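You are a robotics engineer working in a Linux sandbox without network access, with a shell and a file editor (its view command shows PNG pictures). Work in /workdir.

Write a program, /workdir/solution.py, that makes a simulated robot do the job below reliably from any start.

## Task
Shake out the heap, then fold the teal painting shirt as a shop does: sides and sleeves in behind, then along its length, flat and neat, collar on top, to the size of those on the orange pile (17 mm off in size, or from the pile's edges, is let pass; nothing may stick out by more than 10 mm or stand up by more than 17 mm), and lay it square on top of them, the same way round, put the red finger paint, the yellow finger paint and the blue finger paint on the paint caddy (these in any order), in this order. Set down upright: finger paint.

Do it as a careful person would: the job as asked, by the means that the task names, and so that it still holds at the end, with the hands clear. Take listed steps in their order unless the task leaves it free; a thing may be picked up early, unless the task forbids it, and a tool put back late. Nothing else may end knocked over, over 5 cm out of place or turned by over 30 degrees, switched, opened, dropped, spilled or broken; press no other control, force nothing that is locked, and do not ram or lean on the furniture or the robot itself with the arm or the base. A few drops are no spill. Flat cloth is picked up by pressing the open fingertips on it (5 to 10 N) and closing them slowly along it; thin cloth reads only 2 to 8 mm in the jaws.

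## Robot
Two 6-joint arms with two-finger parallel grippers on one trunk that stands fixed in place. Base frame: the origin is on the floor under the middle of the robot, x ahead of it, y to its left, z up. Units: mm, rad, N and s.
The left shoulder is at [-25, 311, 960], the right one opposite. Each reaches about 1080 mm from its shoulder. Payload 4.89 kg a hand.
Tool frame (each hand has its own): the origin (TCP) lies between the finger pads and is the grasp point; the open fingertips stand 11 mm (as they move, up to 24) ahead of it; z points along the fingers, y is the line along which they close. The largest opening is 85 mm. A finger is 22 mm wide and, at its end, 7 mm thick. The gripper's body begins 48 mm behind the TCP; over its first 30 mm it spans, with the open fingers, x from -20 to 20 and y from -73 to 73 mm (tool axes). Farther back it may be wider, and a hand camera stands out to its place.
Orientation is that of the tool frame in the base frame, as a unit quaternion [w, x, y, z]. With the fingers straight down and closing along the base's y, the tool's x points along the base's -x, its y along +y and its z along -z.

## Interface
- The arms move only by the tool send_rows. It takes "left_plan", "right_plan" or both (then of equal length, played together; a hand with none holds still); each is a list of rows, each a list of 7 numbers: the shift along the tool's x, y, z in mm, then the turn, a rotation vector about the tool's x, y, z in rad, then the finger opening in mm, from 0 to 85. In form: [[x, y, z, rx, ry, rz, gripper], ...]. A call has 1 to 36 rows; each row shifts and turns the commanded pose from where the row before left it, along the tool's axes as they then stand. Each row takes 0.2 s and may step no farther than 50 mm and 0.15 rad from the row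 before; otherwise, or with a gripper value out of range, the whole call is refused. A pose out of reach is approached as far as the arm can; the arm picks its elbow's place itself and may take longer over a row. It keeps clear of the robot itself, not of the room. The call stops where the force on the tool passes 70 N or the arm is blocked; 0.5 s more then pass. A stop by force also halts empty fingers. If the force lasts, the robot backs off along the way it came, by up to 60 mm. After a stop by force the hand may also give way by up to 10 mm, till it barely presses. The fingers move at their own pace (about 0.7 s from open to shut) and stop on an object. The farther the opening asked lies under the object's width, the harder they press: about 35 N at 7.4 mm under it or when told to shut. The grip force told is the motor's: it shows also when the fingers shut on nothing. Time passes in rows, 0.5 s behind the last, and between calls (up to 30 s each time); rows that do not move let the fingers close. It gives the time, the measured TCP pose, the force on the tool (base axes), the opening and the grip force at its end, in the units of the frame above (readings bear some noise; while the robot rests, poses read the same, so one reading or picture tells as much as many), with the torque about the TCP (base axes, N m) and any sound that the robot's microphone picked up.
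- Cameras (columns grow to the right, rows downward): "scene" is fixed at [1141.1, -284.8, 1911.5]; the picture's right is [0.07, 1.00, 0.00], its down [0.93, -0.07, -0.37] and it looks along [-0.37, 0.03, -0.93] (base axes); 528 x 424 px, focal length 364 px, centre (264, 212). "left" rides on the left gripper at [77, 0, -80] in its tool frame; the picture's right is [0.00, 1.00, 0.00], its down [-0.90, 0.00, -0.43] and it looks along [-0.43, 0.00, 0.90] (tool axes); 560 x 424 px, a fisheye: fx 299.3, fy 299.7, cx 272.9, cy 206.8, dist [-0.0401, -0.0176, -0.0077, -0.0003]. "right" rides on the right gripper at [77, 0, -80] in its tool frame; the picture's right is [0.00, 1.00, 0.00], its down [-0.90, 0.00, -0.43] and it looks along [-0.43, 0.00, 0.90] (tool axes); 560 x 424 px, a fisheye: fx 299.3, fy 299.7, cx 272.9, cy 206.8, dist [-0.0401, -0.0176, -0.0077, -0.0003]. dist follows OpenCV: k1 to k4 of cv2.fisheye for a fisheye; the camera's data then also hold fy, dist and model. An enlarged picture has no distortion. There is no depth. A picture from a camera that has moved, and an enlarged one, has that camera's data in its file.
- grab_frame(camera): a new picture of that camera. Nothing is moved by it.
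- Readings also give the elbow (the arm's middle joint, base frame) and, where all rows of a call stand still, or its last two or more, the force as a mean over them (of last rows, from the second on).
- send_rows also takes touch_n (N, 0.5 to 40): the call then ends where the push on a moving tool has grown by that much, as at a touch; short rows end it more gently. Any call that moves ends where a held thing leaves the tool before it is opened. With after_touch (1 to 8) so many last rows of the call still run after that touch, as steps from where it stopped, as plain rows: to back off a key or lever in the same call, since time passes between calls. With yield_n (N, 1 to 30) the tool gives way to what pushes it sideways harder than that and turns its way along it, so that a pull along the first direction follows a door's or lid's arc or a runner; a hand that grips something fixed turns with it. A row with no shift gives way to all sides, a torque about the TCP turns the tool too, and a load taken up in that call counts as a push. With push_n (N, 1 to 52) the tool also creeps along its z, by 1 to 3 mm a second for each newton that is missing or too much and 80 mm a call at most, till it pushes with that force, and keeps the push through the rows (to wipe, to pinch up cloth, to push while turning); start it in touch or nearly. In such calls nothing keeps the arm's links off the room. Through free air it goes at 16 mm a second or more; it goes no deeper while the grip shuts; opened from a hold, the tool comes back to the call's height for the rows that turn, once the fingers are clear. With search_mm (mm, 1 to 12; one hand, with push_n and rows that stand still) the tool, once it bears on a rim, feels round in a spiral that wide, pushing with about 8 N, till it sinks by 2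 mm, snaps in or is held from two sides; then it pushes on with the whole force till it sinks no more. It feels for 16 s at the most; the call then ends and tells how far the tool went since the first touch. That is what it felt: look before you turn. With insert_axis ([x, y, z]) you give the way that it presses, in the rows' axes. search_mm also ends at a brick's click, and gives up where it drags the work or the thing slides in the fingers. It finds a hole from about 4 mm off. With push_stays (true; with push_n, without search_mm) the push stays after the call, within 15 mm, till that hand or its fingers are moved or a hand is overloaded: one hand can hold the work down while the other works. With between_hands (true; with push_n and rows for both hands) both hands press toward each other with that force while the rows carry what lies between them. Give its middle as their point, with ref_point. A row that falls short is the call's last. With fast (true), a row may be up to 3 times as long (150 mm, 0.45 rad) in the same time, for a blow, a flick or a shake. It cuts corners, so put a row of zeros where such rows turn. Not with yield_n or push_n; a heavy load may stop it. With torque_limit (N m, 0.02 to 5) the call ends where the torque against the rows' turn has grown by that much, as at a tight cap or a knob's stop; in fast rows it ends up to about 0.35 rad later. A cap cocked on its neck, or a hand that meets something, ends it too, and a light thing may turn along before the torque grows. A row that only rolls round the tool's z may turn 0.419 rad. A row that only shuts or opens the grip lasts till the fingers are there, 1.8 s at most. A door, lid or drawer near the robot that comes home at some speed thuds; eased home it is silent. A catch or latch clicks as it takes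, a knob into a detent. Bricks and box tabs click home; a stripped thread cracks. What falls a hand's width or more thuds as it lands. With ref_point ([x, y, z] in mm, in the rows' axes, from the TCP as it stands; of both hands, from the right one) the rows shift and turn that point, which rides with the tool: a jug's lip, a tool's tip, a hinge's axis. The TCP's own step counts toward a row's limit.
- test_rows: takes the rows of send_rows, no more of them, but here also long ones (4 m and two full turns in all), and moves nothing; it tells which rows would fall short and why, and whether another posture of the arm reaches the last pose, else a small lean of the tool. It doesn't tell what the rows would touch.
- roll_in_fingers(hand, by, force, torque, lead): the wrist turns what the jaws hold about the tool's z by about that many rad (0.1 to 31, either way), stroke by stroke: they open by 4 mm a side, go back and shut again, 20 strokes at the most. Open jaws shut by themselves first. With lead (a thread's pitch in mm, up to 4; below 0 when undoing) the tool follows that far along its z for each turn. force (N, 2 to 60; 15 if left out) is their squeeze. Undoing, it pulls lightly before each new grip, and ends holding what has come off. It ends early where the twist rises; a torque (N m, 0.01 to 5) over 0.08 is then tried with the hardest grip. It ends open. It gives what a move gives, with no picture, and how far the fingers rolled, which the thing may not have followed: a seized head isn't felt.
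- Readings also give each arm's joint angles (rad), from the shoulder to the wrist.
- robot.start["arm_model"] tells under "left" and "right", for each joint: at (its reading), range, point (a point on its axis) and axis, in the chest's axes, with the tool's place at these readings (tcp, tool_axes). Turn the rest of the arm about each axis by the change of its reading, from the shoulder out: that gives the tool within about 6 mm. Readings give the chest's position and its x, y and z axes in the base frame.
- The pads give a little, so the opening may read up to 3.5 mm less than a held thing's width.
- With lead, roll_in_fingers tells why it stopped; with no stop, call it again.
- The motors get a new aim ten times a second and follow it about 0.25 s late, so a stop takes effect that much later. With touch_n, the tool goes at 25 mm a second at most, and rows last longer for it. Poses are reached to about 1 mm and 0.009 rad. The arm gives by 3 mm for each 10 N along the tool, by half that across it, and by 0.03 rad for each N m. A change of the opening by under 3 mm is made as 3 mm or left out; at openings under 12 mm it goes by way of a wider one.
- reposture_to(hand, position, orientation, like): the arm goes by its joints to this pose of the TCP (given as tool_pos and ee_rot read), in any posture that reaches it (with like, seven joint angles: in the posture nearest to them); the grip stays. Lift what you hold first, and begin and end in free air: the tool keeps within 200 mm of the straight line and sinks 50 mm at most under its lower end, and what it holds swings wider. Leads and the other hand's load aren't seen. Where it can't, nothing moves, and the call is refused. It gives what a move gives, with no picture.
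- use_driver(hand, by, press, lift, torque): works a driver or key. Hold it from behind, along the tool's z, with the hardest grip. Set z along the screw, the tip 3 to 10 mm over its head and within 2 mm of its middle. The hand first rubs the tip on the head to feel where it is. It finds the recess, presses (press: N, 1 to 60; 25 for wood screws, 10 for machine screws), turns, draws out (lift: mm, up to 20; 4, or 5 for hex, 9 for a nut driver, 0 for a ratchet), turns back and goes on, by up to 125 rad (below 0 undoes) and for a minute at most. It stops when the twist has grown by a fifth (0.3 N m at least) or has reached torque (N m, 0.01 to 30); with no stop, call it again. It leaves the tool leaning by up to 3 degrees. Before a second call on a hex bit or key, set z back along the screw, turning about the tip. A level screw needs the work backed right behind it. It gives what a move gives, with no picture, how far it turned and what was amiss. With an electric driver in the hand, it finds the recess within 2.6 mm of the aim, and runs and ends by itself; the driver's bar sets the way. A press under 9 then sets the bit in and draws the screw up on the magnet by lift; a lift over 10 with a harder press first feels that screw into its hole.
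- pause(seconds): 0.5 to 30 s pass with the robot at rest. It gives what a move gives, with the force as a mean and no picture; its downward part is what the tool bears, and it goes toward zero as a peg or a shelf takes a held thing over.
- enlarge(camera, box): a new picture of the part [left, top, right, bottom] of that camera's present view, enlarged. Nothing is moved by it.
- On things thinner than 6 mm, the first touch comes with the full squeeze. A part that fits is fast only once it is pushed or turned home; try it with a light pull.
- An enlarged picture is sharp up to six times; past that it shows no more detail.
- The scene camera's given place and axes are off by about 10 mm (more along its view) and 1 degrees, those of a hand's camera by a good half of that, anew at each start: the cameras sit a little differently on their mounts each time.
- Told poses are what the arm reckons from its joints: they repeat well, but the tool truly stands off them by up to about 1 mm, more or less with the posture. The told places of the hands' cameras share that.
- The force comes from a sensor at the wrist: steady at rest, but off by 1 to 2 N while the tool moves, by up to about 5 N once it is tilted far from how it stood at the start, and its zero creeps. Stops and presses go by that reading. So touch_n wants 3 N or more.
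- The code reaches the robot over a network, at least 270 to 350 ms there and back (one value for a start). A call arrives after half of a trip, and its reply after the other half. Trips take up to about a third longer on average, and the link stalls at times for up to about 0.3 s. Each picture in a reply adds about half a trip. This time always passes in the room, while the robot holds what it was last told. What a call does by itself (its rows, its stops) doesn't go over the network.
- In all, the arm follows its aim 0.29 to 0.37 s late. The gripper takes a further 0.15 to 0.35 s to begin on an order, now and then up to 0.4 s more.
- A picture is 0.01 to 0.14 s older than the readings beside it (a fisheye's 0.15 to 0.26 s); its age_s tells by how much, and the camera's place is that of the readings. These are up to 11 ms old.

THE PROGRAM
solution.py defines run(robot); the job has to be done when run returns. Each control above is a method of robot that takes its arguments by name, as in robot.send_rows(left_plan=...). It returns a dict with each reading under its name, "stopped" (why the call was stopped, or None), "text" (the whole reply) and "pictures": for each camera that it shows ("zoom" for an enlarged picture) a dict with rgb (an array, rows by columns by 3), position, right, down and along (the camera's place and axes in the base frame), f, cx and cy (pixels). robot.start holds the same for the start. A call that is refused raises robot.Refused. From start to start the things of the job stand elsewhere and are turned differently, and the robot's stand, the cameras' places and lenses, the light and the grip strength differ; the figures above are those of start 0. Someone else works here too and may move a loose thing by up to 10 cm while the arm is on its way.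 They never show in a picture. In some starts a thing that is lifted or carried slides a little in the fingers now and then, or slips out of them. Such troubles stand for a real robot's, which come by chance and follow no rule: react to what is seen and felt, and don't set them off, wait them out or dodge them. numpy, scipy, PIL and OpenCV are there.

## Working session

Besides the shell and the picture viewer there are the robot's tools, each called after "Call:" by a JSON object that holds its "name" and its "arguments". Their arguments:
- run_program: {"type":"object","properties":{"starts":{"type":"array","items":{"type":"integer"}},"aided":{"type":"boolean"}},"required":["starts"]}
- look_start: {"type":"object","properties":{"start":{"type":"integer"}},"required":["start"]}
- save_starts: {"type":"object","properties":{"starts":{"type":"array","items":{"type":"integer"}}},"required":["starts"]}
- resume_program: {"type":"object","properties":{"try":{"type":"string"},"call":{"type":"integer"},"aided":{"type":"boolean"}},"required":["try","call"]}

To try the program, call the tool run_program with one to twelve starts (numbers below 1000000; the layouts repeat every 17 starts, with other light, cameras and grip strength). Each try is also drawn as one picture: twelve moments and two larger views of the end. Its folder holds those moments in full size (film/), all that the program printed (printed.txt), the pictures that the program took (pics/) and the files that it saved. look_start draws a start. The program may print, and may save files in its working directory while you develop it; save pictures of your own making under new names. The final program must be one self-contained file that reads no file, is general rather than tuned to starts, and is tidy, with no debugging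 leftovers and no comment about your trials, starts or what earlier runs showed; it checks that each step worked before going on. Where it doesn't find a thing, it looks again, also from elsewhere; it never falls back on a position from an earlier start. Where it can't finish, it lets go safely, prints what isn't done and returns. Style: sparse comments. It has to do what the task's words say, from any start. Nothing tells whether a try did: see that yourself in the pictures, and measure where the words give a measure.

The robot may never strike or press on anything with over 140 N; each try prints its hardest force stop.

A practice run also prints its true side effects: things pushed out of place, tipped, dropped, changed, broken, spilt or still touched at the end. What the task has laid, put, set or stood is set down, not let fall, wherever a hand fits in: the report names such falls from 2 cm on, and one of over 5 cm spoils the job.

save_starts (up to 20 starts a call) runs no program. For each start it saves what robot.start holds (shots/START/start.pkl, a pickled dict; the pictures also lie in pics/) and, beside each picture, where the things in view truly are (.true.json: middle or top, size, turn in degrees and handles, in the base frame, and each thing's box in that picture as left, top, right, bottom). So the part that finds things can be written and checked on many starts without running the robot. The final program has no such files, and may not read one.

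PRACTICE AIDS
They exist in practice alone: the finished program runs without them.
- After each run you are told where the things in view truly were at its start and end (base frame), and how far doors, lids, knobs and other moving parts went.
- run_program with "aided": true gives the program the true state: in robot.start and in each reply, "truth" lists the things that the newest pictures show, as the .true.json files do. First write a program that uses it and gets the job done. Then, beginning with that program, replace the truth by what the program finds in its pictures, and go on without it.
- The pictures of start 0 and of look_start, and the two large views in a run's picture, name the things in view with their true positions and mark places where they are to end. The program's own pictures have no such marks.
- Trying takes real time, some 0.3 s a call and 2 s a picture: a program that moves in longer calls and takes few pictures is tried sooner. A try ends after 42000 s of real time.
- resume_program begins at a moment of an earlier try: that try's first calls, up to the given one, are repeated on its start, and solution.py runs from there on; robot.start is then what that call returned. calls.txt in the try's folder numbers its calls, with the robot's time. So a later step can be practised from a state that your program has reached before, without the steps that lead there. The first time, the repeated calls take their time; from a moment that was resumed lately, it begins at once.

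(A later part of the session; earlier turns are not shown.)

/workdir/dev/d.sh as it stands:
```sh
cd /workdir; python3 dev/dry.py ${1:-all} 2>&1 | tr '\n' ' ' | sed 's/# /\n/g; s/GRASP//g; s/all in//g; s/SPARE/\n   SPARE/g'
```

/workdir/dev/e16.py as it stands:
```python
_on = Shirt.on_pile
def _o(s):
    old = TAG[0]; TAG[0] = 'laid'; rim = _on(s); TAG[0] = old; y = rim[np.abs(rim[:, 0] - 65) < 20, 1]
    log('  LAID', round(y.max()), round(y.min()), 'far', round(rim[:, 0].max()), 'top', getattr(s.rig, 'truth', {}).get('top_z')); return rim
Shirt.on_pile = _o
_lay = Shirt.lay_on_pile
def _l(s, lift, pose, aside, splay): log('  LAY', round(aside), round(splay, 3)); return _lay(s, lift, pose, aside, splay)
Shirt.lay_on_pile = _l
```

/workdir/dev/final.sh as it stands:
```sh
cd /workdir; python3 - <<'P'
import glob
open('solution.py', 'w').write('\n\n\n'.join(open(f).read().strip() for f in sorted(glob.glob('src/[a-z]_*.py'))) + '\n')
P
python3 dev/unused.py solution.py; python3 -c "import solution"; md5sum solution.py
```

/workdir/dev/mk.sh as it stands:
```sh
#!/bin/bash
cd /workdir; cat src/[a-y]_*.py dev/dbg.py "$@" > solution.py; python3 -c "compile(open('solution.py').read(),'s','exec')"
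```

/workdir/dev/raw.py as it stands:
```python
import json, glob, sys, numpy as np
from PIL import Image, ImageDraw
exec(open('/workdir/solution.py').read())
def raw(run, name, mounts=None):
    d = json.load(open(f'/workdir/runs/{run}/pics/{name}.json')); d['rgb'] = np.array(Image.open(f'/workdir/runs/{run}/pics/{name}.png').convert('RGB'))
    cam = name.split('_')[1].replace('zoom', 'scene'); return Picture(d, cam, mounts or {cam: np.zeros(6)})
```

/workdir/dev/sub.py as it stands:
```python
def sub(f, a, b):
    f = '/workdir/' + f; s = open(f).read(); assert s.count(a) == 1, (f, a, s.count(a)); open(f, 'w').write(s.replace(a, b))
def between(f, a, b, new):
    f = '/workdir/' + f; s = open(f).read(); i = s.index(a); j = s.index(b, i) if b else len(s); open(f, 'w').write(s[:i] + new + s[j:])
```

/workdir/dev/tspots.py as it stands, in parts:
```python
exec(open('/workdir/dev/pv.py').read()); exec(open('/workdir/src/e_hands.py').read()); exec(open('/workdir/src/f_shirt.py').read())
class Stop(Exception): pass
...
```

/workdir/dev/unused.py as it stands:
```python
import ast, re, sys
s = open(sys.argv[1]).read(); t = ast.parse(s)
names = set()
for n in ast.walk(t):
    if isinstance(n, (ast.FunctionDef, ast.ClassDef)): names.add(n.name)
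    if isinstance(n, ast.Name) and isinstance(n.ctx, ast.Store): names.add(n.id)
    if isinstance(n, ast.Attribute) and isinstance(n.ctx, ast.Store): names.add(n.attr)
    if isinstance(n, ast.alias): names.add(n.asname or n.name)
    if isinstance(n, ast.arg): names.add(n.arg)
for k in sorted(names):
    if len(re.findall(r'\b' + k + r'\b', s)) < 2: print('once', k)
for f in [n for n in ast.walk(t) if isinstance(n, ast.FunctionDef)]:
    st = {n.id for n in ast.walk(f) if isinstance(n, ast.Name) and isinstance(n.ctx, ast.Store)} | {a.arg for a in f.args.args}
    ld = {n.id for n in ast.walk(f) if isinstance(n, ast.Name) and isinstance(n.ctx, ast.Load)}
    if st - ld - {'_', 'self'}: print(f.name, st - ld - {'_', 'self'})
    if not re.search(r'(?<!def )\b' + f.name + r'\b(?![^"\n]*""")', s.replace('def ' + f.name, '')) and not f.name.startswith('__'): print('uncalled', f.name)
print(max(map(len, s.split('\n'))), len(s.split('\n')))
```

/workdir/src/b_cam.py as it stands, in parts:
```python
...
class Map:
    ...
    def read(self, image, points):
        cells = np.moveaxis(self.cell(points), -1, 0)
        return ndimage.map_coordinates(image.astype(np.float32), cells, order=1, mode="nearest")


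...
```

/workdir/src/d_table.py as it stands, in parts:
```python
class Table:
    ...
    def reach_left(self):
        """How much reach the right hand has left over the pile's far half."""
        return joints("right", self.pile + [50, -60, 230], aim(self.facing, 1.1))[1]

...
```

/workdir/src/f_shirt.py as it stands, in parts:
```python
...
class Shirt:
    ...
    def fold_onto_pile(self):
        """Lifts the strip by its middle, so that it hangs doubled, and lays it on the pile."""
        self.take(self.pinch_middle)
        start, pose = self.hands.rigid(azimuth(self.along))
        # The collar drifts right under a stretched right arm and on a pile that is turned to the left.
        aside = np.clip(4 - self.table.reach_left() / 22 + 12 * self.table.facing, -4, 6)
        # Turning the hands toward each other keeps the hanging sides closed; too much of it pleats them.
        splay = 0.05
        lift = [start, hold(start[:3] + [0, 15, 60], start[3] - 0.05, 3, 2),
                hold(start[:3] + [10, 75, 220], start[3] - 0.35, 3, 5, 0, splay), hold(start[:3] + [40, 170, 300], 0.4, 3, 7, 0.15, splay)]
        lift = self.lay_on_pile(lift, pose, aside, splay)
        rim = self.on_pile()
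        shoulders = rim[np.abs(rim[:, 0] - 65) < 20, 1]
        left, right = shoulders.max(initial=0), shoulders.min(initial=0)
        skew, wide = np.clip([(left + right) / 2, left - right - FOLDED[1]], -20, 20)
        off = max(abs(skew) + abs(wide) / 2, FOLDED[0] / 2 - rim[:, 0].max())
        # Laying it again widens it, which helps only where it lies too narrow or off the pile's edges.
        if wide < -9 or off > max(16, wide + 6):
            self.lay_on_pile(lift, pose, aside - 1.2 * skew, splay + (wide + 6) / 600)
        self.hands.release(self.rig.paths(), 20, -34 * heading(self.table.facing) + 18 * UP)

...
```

```bash
cd /workdir && python3 - <<'P'
exec(open('/workdir/dev/sub.py').read())
sub('src/f_shirt.py', "aside = np.clip(4 - self.table.reach_left() / 22 + 12 * self.table.facing, -4, 6)", "aside = np.clip(5 - max(0, self.table.reach_left()) / 17 + 18 * min(self.table.facing, 0.2), -7, 8)")
P
dev/mk.sh dev/e15.py dev/e16.py dev/e20.py; time bash dev/d.sh | cut -c1-250
```

```text
0 t 257   tilts [25, 30]   ahead 104 pitch 0.5  far 144   ahead 104 pitch 0.5  blue [ 30. 180.]  red [ 20. 180.]  yellow [20.  0.] 
1 t 259   tilts [25, 30]   ahead 56 pitch 1.1  far -24   ahead 48 pitch 1.1  blue [30.  0.]  yellow [40.  0.]  red [ 10. 180.] 
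2 t 258   tilts [25, 30]   ahead 92 pitch 1.1  far 29   ahead 88 pitch 1.1  blue [20.  0.]  yellow [ 20. 180.]  red [0. 0.] 
3 t 260     
   SPARE gap fold_sides -12 3 / 21 [705, -344, 808] [925, -381, 809]  tilts [40, 20]   ahead 96 pitch 1.1    
   SPARE table fold_onto_pile left 76 16 / 18  far 109   ahead 100 pitch 1.1    
   SPARE table fold_onto_pile left 75 16 / 18    
   SPARE table fold_onto_pile left 75 0 / 34  blue [20.  0.]  red [ 20. 180.]  yellow [10.  0.] 
4 t 259   tilts [25, 30]   ahead 84 pitch 1.1  far 22   ahead 76 pitch 1.1  blue [ 10. 180.]  red [10.  0.]  yellow [0. 0.] 
5 t 268   tilts [45, 20]   ahead 104 pitch 0.5  far 238   ahead 104 pitch 0.3  blue [30.  0.]  yellow [ 30. 180.]  red [40.  0.] 
6 t 258   tilts [40, 20]   ahead 104 pitch 0.5    
   SPARE table fold_onto_pile left 70 17 / 19  far 155    
   SPARE table fold_onto_pile left 74 0 / 27   ahead 104 pitch 0.5    
   SPARE table fold_onto_pile left 69 17 / 19    
   SPARE table fold_onto_pile left 69 0 / 32  blue [ 40. 180.]  red [40.  0.]  yellow [ 20. 180.] 
7 t 261   tilts [25, 30]   ahead 48 pitch 1.1  far 10   ahead 44 pitch 1.1  blue [20.  0.]  red [ 20. 180.]  yellow [10.  0.] 
8 t 258   tilts [25, 30]   ahead 104 pitch 0.5  far 96   ahead 104 pitch 0.5  blue [ 20. 180.]  yellow [10.  0.]  red [0. 0.] 
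9 t 256   tilts [25, 30]   ahead 104 pitch 0.7  far 80   ahead 104 pitch 0.9  blue [ 10. 180.]  yellow [10.  0.]  red [ 10. 180.] 
10 t 252   tilts [25, 30]   ahead 104 pitch 0.7  far 23   ahead 104 pitch 0.9  blue [ 20. 180.]  yellow [ 10. 180.]  red [10.  0.] 
11 t 261   tilts [30, 25]   ahead 104 pitch 0.5  far 158   ahead 104 pitch 0.5  blue [ 30. 180.]  red [ 40. 180.]  yellow [30.  0.] 
12 t 259   tilts [30, 25]   ahead 104 pitch 0.3  far 167   ahead 104 pitch 0.3  blue [20.  0.]  red [ 10. 180.]  yellow [10.  0.] 
13 t 260   tilts [25, 30]   ahead 60 pitch 1.1  far -12   ahead 52 pitch 1.1  blue [30.  0.]  red [ 20. 180.]  yellow [20.  0.] 
14 t 258   tilts [25, 30]   ahead 104 pitch 0.5  far 62   ahead 104 pitch 0.5  blue [ 20. 180.]  yellow [10.  0.]  red [0. 0.] 
15 t 256   tilts [25, 30]   ahead 104 pitch 1.1  far 14   ahead 96 pitch 1.1  blue [10.  0.]  red [ 10. 180.]  yellow [10.  0.] 
16 t 255   tilts [30, 25]   ahead 44 pitch 1.1  far -75   ahead 24 pitch 1.1  blue [ 20. 180.]  yellow [20.  0.]  red [ 10. 180.] 
real	2m9.991s
user	2m9.729s
sys	0m0.576s
```

```bash
cd /workdir && bash dev/final.sh && cp solution.py old/final_053.py; grep -n "truth\|open(\|pickle\|debug" solution.py | head
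```

```text
uncalled run
139 1520
eb76114b62608b4a6478308467fdc8de  solution.py
```

Call:
{"name": "run_program", "arguments": {"starts": [533,534,535,536,537,538,539,540,541,542,543,544]}}

```text
start 533: the program ran to its end; ended at 298 s after 114 calls; force stops 0; side effects: none; picture: runs/053_start533/film.png
truly, at the start (base frame, mm): teal painting shirt middle [748.0, 143.0, 772.0], its own corners (two of the hem, then the upper outer ends) [[663.0, 130.0, 742.0], [740.0, 147.0, 741.0], [793.0, 42.0, 741.0], [694.0, 218.0, 741.0]], the middle of its top edge [837.0, 112.0, 742.0], 20% lying open; finger paint middle [736.0, -816.0, 772.0], turned -80.0 degrees; paint caddy middle [917.0, -851.0, 761.0], turned 50.0 degrees; finger paint middle [746.0, -899.0, 772.0], turned -80.0 degrees; finger paint middle [643.0, -857.0, 772.0], turned -31.0 degrees
truly, at the end (base frame, mm): teal painting shirt middle [892.0, -117.0, 796.0], its own corners (two of the hem, then the upper outer ends) [[958.0, -43.0, 800.0], [969.0, -120.0, 796.0], [941.0, -88.0, 795.0], [935.0, -159.0, 807.0]], the middle of its top edge [999.0, -95.0, 783.0], 27% lying open; finger paint middle [919.0, -890.0, 777.0], turned -74.0 degrees; paint caddy middle [917.0, -851.0, 761.0], turned 50.0 degrees; finger paint middle [914.0, -811.0, 777.0], turned -63.0 degrees; finger paint middle [956.0, -845.0, 777.0], turned -21.0 degrees; paint board middle [783.0, -850.0, 743.0], turned -80.0 degrees
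The folded shirt measures 227 x 191 mm and lies within 7 mm of the pile's edges.
All steps are done.

start 534: the program ran to its end; ended at 303 s after 115 calls; force stops 0; side effects: none; picture: runs/053_start534/film.png
truly, at the start (base frame, mm): teal painting shirt middle [791.0, 491.0, 772.0], its own corners (two of the hem, then the upper outer ends) [[707.0, 469.0, 742.0], [783.0, 494.0, 741.0], [847.0, 396.0, 741.0], [728.0, 560.0, 741.0]], the middle of its top edge [883.0, 470.0, 742.0], 20% lying open; finger paint middle [820.0, -420.0, 772.0], turned 118.0 degrees; paint caddy middle [992.0, -460.0, 761.0], turned -66.0 degrees; finger paint middle [828.0, -525.0, 772.0], turned 102.0 degrees; finger paint middle [718.0, -490.0, 772.0], turned 100.0 degrees; paint board middle [861.0, -464.0, 743.0], turned -75.0 degrees
truly, at the end (base frame, mm): teal painting shirt middle [897.0, 203.0, 797.0], its own corners (two of the hem, then the upper outer ends) [[964.0, 260.0, 806.0], [970.0, 229.0, 790.0], [944.0, 258.0, 806.0], [952.0, 166.0, 800.0]], the middle of its top edge [993.0, 218.0, 784.0], 25% lying open; finger paint middle [1006.0, -422.0, 777.0], turned 119.0 degrees; paint caddy middle [992.0, -460.0, 761.0], turned -66.0 degrees; finger paint middle [980.0, -499.0, 777.0], turned 105.0 degrees; finger paint middle [1026.0, -475.0, 777.0], turned 83.0 degrees; paint board middle [861.0, -464.0, 743.0], turned -75.0 degrees; folded painting shirt middle [901.0, 204.0, 771.0], turned -76.0 degrees; folded painting shirt middle [915.0, 205.0, 750.0], turned -79.0 degrees
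The folded shirt measures 224 x 187 mm and lies within 6 mm of the pile's edges.
All steps are done.

start 535: the program ran to its end; ended at 326 s after 129 calls; force stops 0; side effects: none; picture: runs/053_start535/film.png
truly, at the start (base frame, mm): teal painting shirt middle [802.0, 238.0, 772.0], its own corners (two of the hem, then the upper outer ends) [[716.0, 232.0, 742.0], [794.0, 243.0, 741.0], [839.0, 135.0, 741.0], [753.0, 318.0, 741.0]], the middle of its top edge [888.0, 201.0, 742.0], 21% lying open; finger paint middle [736.0, -733.0, 772.0], turned -7.0 degrees; paint caddy middle [873.0, -754.0, 761.0], turned -126.0 degrees; finger paint middle [725.0, -792.0, 772.0], turned -92.0 degrees; finger paint middle [649.0, -728.0, 772.0], turned 156.0 degrees; folded painting shirt middle [872.0, -14.0, 771.0], turned -101.0 degrees; folded painting shirt middle [880.0, -27.0, 750.0], turned -104.0 degrees
truly, at the end (base frame, mm): teal painting shirt middle [868.0, -13.0, 796.0], its own corners (two of the hem, then the upper outer ends) [[924.0, 3.0, 800.0], [941.0, -77.0, 790.0], [941.0, -3.0, 799.0], [911.0, -70.0, 805.0]], the middle of its top edge [980.0, -17.0, 783.0], 28% lying open; finger paint middle [868.0, -716.0, 777.0], turned -1.0 degrees; paint caddy middle [873.0, -754.0, 761.0], turned -126.0 degrees; finger paint middle [912.0, -746.0, 777.0], turned -83.0 degrees; finger paint middle [877.0, -793.0, 777.0], turned 165.0 degrees; paint board middle [771.0, -752.0, 743.0], turned -92.0 degrees; folded painting shirt middle [873.0, -14.0, 771.0], turned -101.0 degrees; folded painting shirt middle [881.0, -28.0, 750.0], turned -104.0 degrees
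truly, parts that move: parcel carton right bottom flap turns from 90 (shut) to 0 (open) degrees: -0 at the start, -0 to -0 on the way, -0 at the end
The folded shirt measures 234 x 203 mm and lies within 8 mm of the pile's edges.
All steps are done.

start 536: the program ran to its end; ended at 293 s after 115 calls; force stops 0; side effects: none; picture: runs/053_start536/film.png
truly, at the start (base frame, mm): teal painting shirt middle [815.0, 247.0, 772.0], its own corners (two of the hem, then the upper outer ends) [[731.0, 228.0, 742.0], [807.0, 250.0, 741.0], [868.0, 149.0, 741.0], [755.0, 318.0, 741.0]], the middle of its top edge [906.0, 222.0, 742.0], 20% lying open; finger paint middle [768.0, -658.0, 772.0], turned -9.0 degrees; paint caddy middle [871.0, -707.0, 761.0], turned -87.0 degrees; finger paint middle [748.0, -755.0, 772.0], turned -87.0 degrees; finger paint middle [679.0, -714.0, 772.0], turned -87.0 degrees
truly, at the end (base frame, mm): teal painting shirt middle [909.0, -19.0, 797.0], its own corners (two of the hem, then the upper outer ends) [[993.0, -15.0, 808.0], [981.0, -71.0, 796.0], [968.0, -19.0, 805.0], [935.0, -84.0, 803.0]], the middle of its top edge [1013.0, -51.0, 786.0], 27% lying open; finger paint middle [846.0, -737.0, 777.0], turned 4.0 degrees; paint caddy middle [871.0, -707.0, 761.0], turned -87.0 degrees; finger paint middle [897.0, -676.0, 777.0], turned -78.0 degrees; finger paint middle [902.0, -735.0, 777.0], turned -77.0 degrees; paint board middle [791.0, -711.0, 743.0], turned -87.0 degrees
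The folded shirt measures 231 x 201 mm and lies within 12 mm of the pile's edges.
All steps are done.

start 537: the program ran to its end; ended at 297 s after 114 calls; force stops 0; side effects: none; picture: runs/053_start537/film.png
truly, at the start (base frame, mm): teal painting shirt middle [850.0, 389.0, 772.0], its own corners (two of the hem, then the upper outer ends) [[765.0, 371.0, 742.0], [841.0, 392.0, 741.0], [901.0, 291.0, 741.0], [790.0, 461.0, 741.0]], the middle of its top edge [940.0, 363.0, 742.0], 21% lying open; finger paint middle [819.0, -537.0, 772.0], turned -110.0 degrees; paint caddy middle [911.0, -600.0, 761.0], turned -121.0 degrees; finger paint middle [786.0, -614.0, 772.0], turned -110.0 degrees; finger paint middle [699.0, -552.0, 772.0], turned 154.0 degrees; paint board middle [843.0, -590.0, 743.0], turned -110.0 degrees; folded painting shirt middle [899.0, 123.0, 771.0], turned -99.0 degrees
truly, at the end (base frame, mm): teal painting shirt middle [890.0, 126.0, 798.0], its own corners (two of the hem, then the upper outer ends) [[960.0, 157.0, 806.0], [973.0, 128.0, 796.0], [960.0, 152.0, 798.0], [945.0, 66.0, 808.0]], the middle of its top edge [982.0, 92.0, 783.0], 25% lying open; finger paint middle [904.0, -562.0, 777.0], turned -108.0 degrees; paint caddy middle [911.0, -600.0, 761.0], turned -121.0 degrees; finger paint middle [921.0, -641.0, 777.0], turned -135.0 degrees; finger paint middle [951.0, -589.0, 777.0], turned 160.0 degrees; paint board middle [843.0, -590.0, 743.0], turned -110.0 degrees; folded painting shirt middle [896.0, 124.0, 771.0], turned -100.0 degrees; folded painting shirt middle [905.0, 110.0, 750.0], turned -103.0 degrees
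The folded shirt measures 224 x 196 mm and lies within 13 mm of the pile's edges.
All steps are done.

start 538: the program ran to its end; ended at 307 s after 120 calls; force stops 0; side effects: none; picture: runs/053_start538/film.png
truly, at the start (base frame, mm): teal painting shirt middle [817.0, 239.0, 772.0], its own corners (two of the hem, then the upper outer ends) [[734.0, 215.0, 742.0], [808.0, 242.0, 741.0], [875.0, 145.0, 741.0], [752.0, 306.0, 741.0]], the middle of its top edge [909.0, 220.0, 742.0], 20% lying open; finger paint middle [752.0, -688.0, 772.0], turned -82.0 degrees; paint caddy middle [954.0, -719.0, 761.0], turned -12.0 degrees; finger paint middle [780.0, -766.0, 772.0], turned 47.0 degrees; finger paint middle [606.0, -757.0, 760.0], turned -91.0 degrees; folded painting shirt middle [837.0, -50.0, 771.0], turned -105.0 degrees; folded painting shirt middle [844.0, -62.0, 750.0], turned -107.0 degrees
truly, at the end (base frame, mm): teal painting shirt middle [831.0, -51.0, 797.0], its own corners (two of the hem, then the upper outer ends) [[922.0, 5.0, 811.0], [915.0, -82.0, 799.0], [906.0, -48.0, 798.0], [860.0, -97.0, 802.0]], the middle of its top edge [929.0, -88.0, 791.0], 27% lying open; finger paint middle [990.0, -698.0, 774.0], turned -79.0 degrees; paint caddy middle [954.0, -719.0, 761.0], turned -12.0 degrees; finger paint middle [926.0, -742.0, 779.0], turned 69.0 degrees; finger paint middle [987.0, -753.0, 775.0], turned -14.0 degrees; paint board middle [798.0, -724.0, 743.0], turned -82.0 degrees; folded painting shirt middle [837.0, -51.0, 771.0], turned -105.0 degrees; folded painting shirt middle [844.0, -62.0, 750.0], turned -107.0 degrees
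The folded shirt measures 225 x 197 mm and lies within 16 mm of the pile's edges.
All steps are done.

start 539: the program ran to its end; ended at 317 s after 123 calls; force stops 0; side effects: none; picture: runs/053_start539/film.png
truly, at the start (base frame, mm): teal painting shirt middle [799.0, 245.0, 772.0], its own corners (two of the hem, then the upper outer ends) [[714.0, 229.0, 742.0], [791.0, 249.0, 741.0], [847.0, 146.0, 741.0], [742.0, 318.0, 741.0]], the middle of its top edge [889.0, 217.0, 742.0], 21% lying open; finger paint middle [727.0, -703.0, 772.0], turned -71.0 degrees; paint caddy middle [907.0, -658.0, 761.0], turned -124.0 degrees; finger paint middle [742.0, -774.0, 772.0], turned 54.0 degrees; finger paint middle [672.0, -764.0, 772.0], turned -71.0 degrees
truly, at the end (base frame, mm): teal painting shirt middle [851.0, -41.0, 798.0], its own corners (two of the hem, then the upper outer ends) [[928.0, 23.0, 796.0], [911.0, -81.0, 800.0], [905.0, -17.0, 792.0], [911.0, -79.0, 807.0]], the middle of its top edge [959.0, -31.0, 783.0], 27% lying open; finger paint middle [947.0, -648.0, 774.0], turned -113.0 degrees; paint caddy middle [908.0, -658.0, 761.0], turned -124.0 degrees; finger paint middle [905.0, -620.0, 777.0], turned 65.0 degrees; finger paint middle [919.0, -697.0, 777.0], turned 16.0 degrees; paint board middle [778.0, -729.0, 743.0], turned -71.0 degrees; folded painting shirt middle [861.0, -43.0, 771.0], turned -86.0 degrees; folded painting shirt middle [875.0, -49.0, 750.0], turned -89.0 degrees
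The folded shirt measures 226 x 201 mm and lies within 8 mm of the pile's edges.
All steps are done.

start 540: the program ran to its end; ended at 307 s after 115 calls; force stops 0; side effects: none; picture: runs/053_start540/film.png
truly, at the start (base frame, mm): teal painting shirt middle [854.0, 490.0, 772.0], its own corners (two of the hem, then the upper outer ends) [[768.0, 479.0, 742.0], [846.0, 494.0, 741.0], [897.0, 388.0, 741.0], [801.0, 566.0, 741.0]], the middle of its top edge [942.0, 457.0, 742.0], 20% lying open; finger paint middle [808.0, -417.0, 772.0], turned -67.0 degrees; paint caddy middle [1007.0, -501.0, 759.0], turned 119.0 degrees; finger paint middle [836.0, -497.0, 772.0], turned -67.0 degrees; finger paint middle [758.0, -482.0, 772.0], turned -67.0 degrees; paint board middle [861.0, -441.0, 743.0], turned -67.0 degrees; folded painting shirt middle [883.0, 233.0, 771.0], turned -85.0 degrees; folded painting shirt middle [897.0, 229.0, 750.0], turned -87.0 degrees
truly, at the end (base frame, mm): teal painting shirt middle [880.0, 233.0, 798.0], its own corners (two of the hem, then the upper outer ends) [[941.0, 273.0, 804.0], [973.0, 216.0, 794.0], [929.0, 288.0, 802.0], [932.0, 196.0, 810.0]], the middle of its top edge [977.0, 238.0, 791.0], 26% lying open; finger paint middle [1015.0, -458.0, 777.0], turned -102.0 degrees; paint caddy middle [1007.0, -501.0, 759.0], turned 119.0 degrees; finger paint middle [996.0, -541.0, 773.0], turned -67.0 degrees; finger paint middle [1049.0, -514.0, 773.0], turned -65.0 degrees; paint board middle [861.0, -441.0, 743.0], turned -67.0 degrees; folded painting shirt middle [883.0, 233.0, 771.0], turned -85.0 degrees; folded painting shirt middle [897.0, 229.0, 750.0], turned -87.0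 degrees
The folded shirt measures 220 x 188 mm and lies within 7 mm of the pile's edges.
All steps are done.

start 541: the program ran to its end; ended at 346 s after 132 calls; force stops 0; side effects: none; picture: runs/053_start541/film.png
truly, at the start (base frame, mm): teal painting shirt middle [787.0, 341.0, 772.0], its own corners (two of the hem, then the upper outer ends) [[703.0, 322.0, 742.0], [779.0, 344.0, 741.0], [839.0, 243.0, 741.0], [728.0, 412.0, 741.0]], the middle of its top edge [878.0, 316.0, 742.0], 21% lying open; finger paint middle [757.0, -604.0, 772.0], turned 29.0 degrees; paint caddy middle [925.0, -622.0, 761.0], turned -106.0 degrees; finger paint middle [756.0, -699.0, 772.0], turned -81.0 degrees; finger paint middle [683.0, -666.0, 772.0], turned -81.0 degrees; folded painting shirt middle [886.0, 71.0, 771.0], turned -104.0 degrees; folded painting shirt middle [893.0, 60.0, 750.0], turned -107.0 degrees
truly, at the end (base frame, mm): teal painting shirt middle [878.0, 71.0, 798.0], its own corners (two of the hem, then the upper outer ends) [[939.0, 93.0, 808.0], [957.0, 37.0, 799.0], [925.0, 115.0, 810.0], [927.0, 16.0, 802.0]], the middle of its top edge [968.0, 15.0, 783.0], 26% lying open; finger paint middle [892.0, -644.0, 777.0], turned 32.0 degrees; paint caddy middle [925.0, -622.0, 761.0], turned -106.0 degrees; finger paint middle [960.0, -603.0, 777.0], turned -70.0 degrees; finger paint middle [944.0, -657.0, 777.0], turned -72.0 degrees; paint board middle [794.0, -650.0, 743.0], turned -81.0 degrees; folded painting shirt middle [886.0, 71.0, 771.0], turned -104.0 degrees
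The folded shirt measures 229 x 187 mm and lies within 12 mm of the pile's edges.
All steps are done.

start 542: the program ran to its end; ended at 301 s after 114 calls; force stops 0; side effects: none; picture: runs/053_start542/film.png
truly, at the start (base frame, mm): teal painting shirt middle [824.0, 398.0, 772.0], its own corners (two of the hem, then the upper outer ends) [[738.0, 386.0, 742.0], [816.0, 403.0, 741.0], [869.0, 298.0, 741.0], [769.0, 474.0, 741.0]], the middle of its top edge [913.0, 368.0, 742.0], 21% lying open; finger paint middle [788.0, -582.0, 772.0], turned -61.0 degrees; paint caddy middle [913.0, -561.0, 761.0], turned -61.0 degrees; finger paint middle [819.0, -640.0, 772.0], turned -115.0 degrees; finger paint middle [744.0, -651.0, 772.0], turned -61.0 degrees; paint board middle [843.0, -599.0, 743.0], turned -61.0 degrees
truly, at the end (base frame, mm): teal painting shirt middle [920.0, 118.0, 798.0], its own corners (two of the hem, then the upper outer ends) [[1000.0, 152.0, 803.0], [1007.0, 78.0, 801.0], [978.0, 163.0, 799.0], [975.0, 66.0, 812.0]], the middle of its top edge [1023.0, 106.0, 783.0], 26% lying open; finger paint middle [906.0, -600.0, 777.0], turned -67.0 degrees; paint caddy middle [913.0, -561.0, 761.0], turned -61.0 degrees; finger paint middle [926.0, -522.0, 777.0], turned -108.0 degrees; finger paint middle [955.0, -572.0, 777.0], turned -52.0 degrees; paint board middle [843.0, -599.0, 743.0], turned -61.0 degrees; folded painting shirt middle [924.0, 114.0, 771.0], turned -92.0 degrees; folded painting shirt middle [935.0, 103.0, 750.0], turned -95.0 degrees
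The folded shirt measures 223 x 187 mm and lies within 4 mm of the pile's edges.
All steps are done.

start 543: the program ran to its end; ended at 302 s after 115 calls; force stops 0; side effects: none; picture: runs/053_start543/film.png
truly, at the start (base frame, mm): teal painting shirt middle [788.0, 496.0, 772.0], its own corners (two of the hem, then the upper outer ends) [[703.0, 483.0, 742.0], [780.0, 500.0, 741.0], [833.0, 395.0, 741.0], [733.0, 571.0, 741.0]], the middle of its top edge [877.0, 465.0, 742.0], 20% lying open; finger paint middle [869.0, -434.0, 772.0], turned -81.0 degrees; paint caddy middle [958.0, -512.0, 761.0], turned -107.0 degrees; finger paint middle [826.0, -516.0, 772.0], turned -107.0 degrees; finger paint middle [751.0, -435.0, 772.0], turned -127.0 degrees
truly, at the end (base frame, mm): teal painting shirt middle [938.0, 221.0, 799.0], its own corners (two of the hem, then the upper outer ends) [[1027.0, 255.0, 805.0], [1001.0, 184.0, 787.0], [1006.0, 252.0, 811.0], [972.0, 168.0, 813.0]], the middle of its top edge [1021.0, 188.0, 783.0], 25% lying open; finger paint middle [926.0, -532.0, 777.0], turned -80.0 degrees; paint caddy middle [958.0, -512.0, 761.0], turned -107.0 degrees; finger paint middle [994.0, -492.0, 777.0], turned -91.0 degrees; finger paint middle [979.0, -545.0, 777.0], turned -135.0 degrees; paint board middle [881.0, -489.0, 743.0], turned -107.0 degrees; folded painting shirt middle [945.0, 218.0, 771.0], turned -106.0 degrees
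The folded shirt measures 216 x 189 mm and lies within 14 mm of the pile's edges.
All steps are done.

start 544: the program ran to its end; ended at 324 s after 124 calls; force stops 0; side effects: none; picture: runs/053_start544/film.png
truly, at the start (base frame, mm): teal painting shirt middle [737.0, 237.0, 772.0], its own corners (two of the hem, then the upper outer ends) [[652.0, 223.0, 742.0], [729.0, 241.0, 741.0], [783.0, 137.0, 741.0], [681.0, 311.0, 741.0]], the middle of its top edge [826.0, 207.0, 742.0], 21% lying open; finger paint middle [767.0, -667.0, 772.0], turned -73.0 degrees; paint caddy middle [957.0, -681.0, 761.0], turned 20.0 degrees; finger paint middle [787.0, -749.0, 772.0], turned -73.0 degrees; finger paint middle [666.0, -760.0, 769.0], turned -111.0 degrees
truly, at the end (base frame, mm): teal painting shirt middle [886.0, -38.0, 797.0], its own corners (two of the hem, then the upper outer ends) [[973.0, -24.0, 787.0], [970.0, -64.0, 796.0], [948.0, -17.0, 801.0], [941.0, -73.0, 810.0]], the middle of its top edge [986.0, -23.0, 783.0], 27% lying open; finger paint middle [943.0, -717.0, 777.0], turned -98.0 degrees; paint caddy middle [957.0, -681.0, 761.0], turned 20.0 degrees; finger paint middle [978.0, -646.0, 777.0], turned -52.0 degrees; finger paint middle [995.0, -697.0, 777.0], turned -89.0 degrees; paint board middle [817.0, -695.0, 743.0], turned -73.0 degrees; folded painting shirt middle [892.0, -37.0, 771.0], turned -90.0 degrees
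The folded shirt measures 230 x 201 mm and lies within 9 mm of the pile's edges.
All steps are done.
```

```bash
cd /workdir; cat dev/fin.py; python3 dev/fin.py 053; timeout 400 python3 dev/sg.py 53
```

```text
"""fin.py run [which]: the last (or an earlier) look at the packet in unaided tries."""
exec(open('/workdir/dev/raw.py').read()); import os
tiles = []
for d in sorted(glob.glob(f'/workdir/runs/{int(sys.argv[1]):03d}_*')):
    r = os.path.basename(d); names = sorted(os.path.basename(f)[:-4] for f in glob.glob(d + '/pics/*zoom.png')); o = find_orange(raw(r, '000_scene'))
    if o is None: continue
    c = at(o.mean(0), 798); g = Map(c, [160, 140], 798); seen = []
    for n in names:
        rgb = raw(r, n).sample(g.points)
        if is_teal(rgb).mean() > 0.15 and (rgb.max(-1) > 0).mean() > .97: seen.append((n, rgb))
    if not seen: continue
    n, rgb = seen[int(sys.argv[2]) if len(sys.argv) > 2 else -1]; im = Image.fromarray(rgb[::-1, ::-1].copy()); ImageDraw.Draw(im).text((3, 3), r[9:] + ' ' + n[:3], fill='yellow'); tiles.append(np.array(im))
while len(tiles) % 6: tiles.append(0 * tiles[0])
Image.fromarray(np.concatenate([np.concatenate(tiles[i:i + 6], 1) for i in range(0, len(tiles), 6)])).save('/workdir/pics/fin.png')
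533 L 6 far 155 11 x 2 -3 L -6 R 7 sh -6 7 | x -0 -3 L -5 R 7 sh -5 7
534 L 7 far 20 13 x 5 -7 L -7 R 2 sh -7 2 | x 0 -7 L -7 R 3 sh -7 3
535 L 8 far 104 -12 x -0 1 L 6 R 6 sh 6 6 | x 1 3 L 5 R 8 sh 5 8
536 L 9 far 68 -22 x 3 -3 L -1 R 11 sh -1 11 | x -1 -2 L -1 R 12 sh -1 12
537 L 10 far 24 -10 x 1 -7 L -6 R 13 sh -6 13 | x -1 -6 L -6 R 13 sh -6 13
538 L 11 far 171 -14 x 3 -3 L -7 R 17 sh -7 17 | x 0 -2 L -7 R 17 sh -7 17
539 L 12 far 167 3 x 1 -6 L 7 R 1 sh 6 1 | x -1 -6 L 7 R 2 sh 6 2
540 L 13 far -5 4 x 5 -8 L -2 R -0 sh -2 -0 | x 3 -8 L -2 R 1 sh -2 0
541 L 14 far 76 -14 x -2 -3 L -14 R 6 sh -18 5 | x -1 1 L -11 R 10 sh -12 10
542 L 15 far 29 -4 x 5 -2 L 1 R -3 sh 1 -3 | x 1 -2 L 2 R -3 sh 2 -3
543 L 16 far -71 -17 x 3 -15 L -1 R 0 sh -4 0 | x -1 -15 L -1 R -0 sh -3 -0
544 L 0 far 121 0 x 5 -3 L 9 R 2 sh 9 2 | x -2 -3 L 9 R 2 sh 9 2
```

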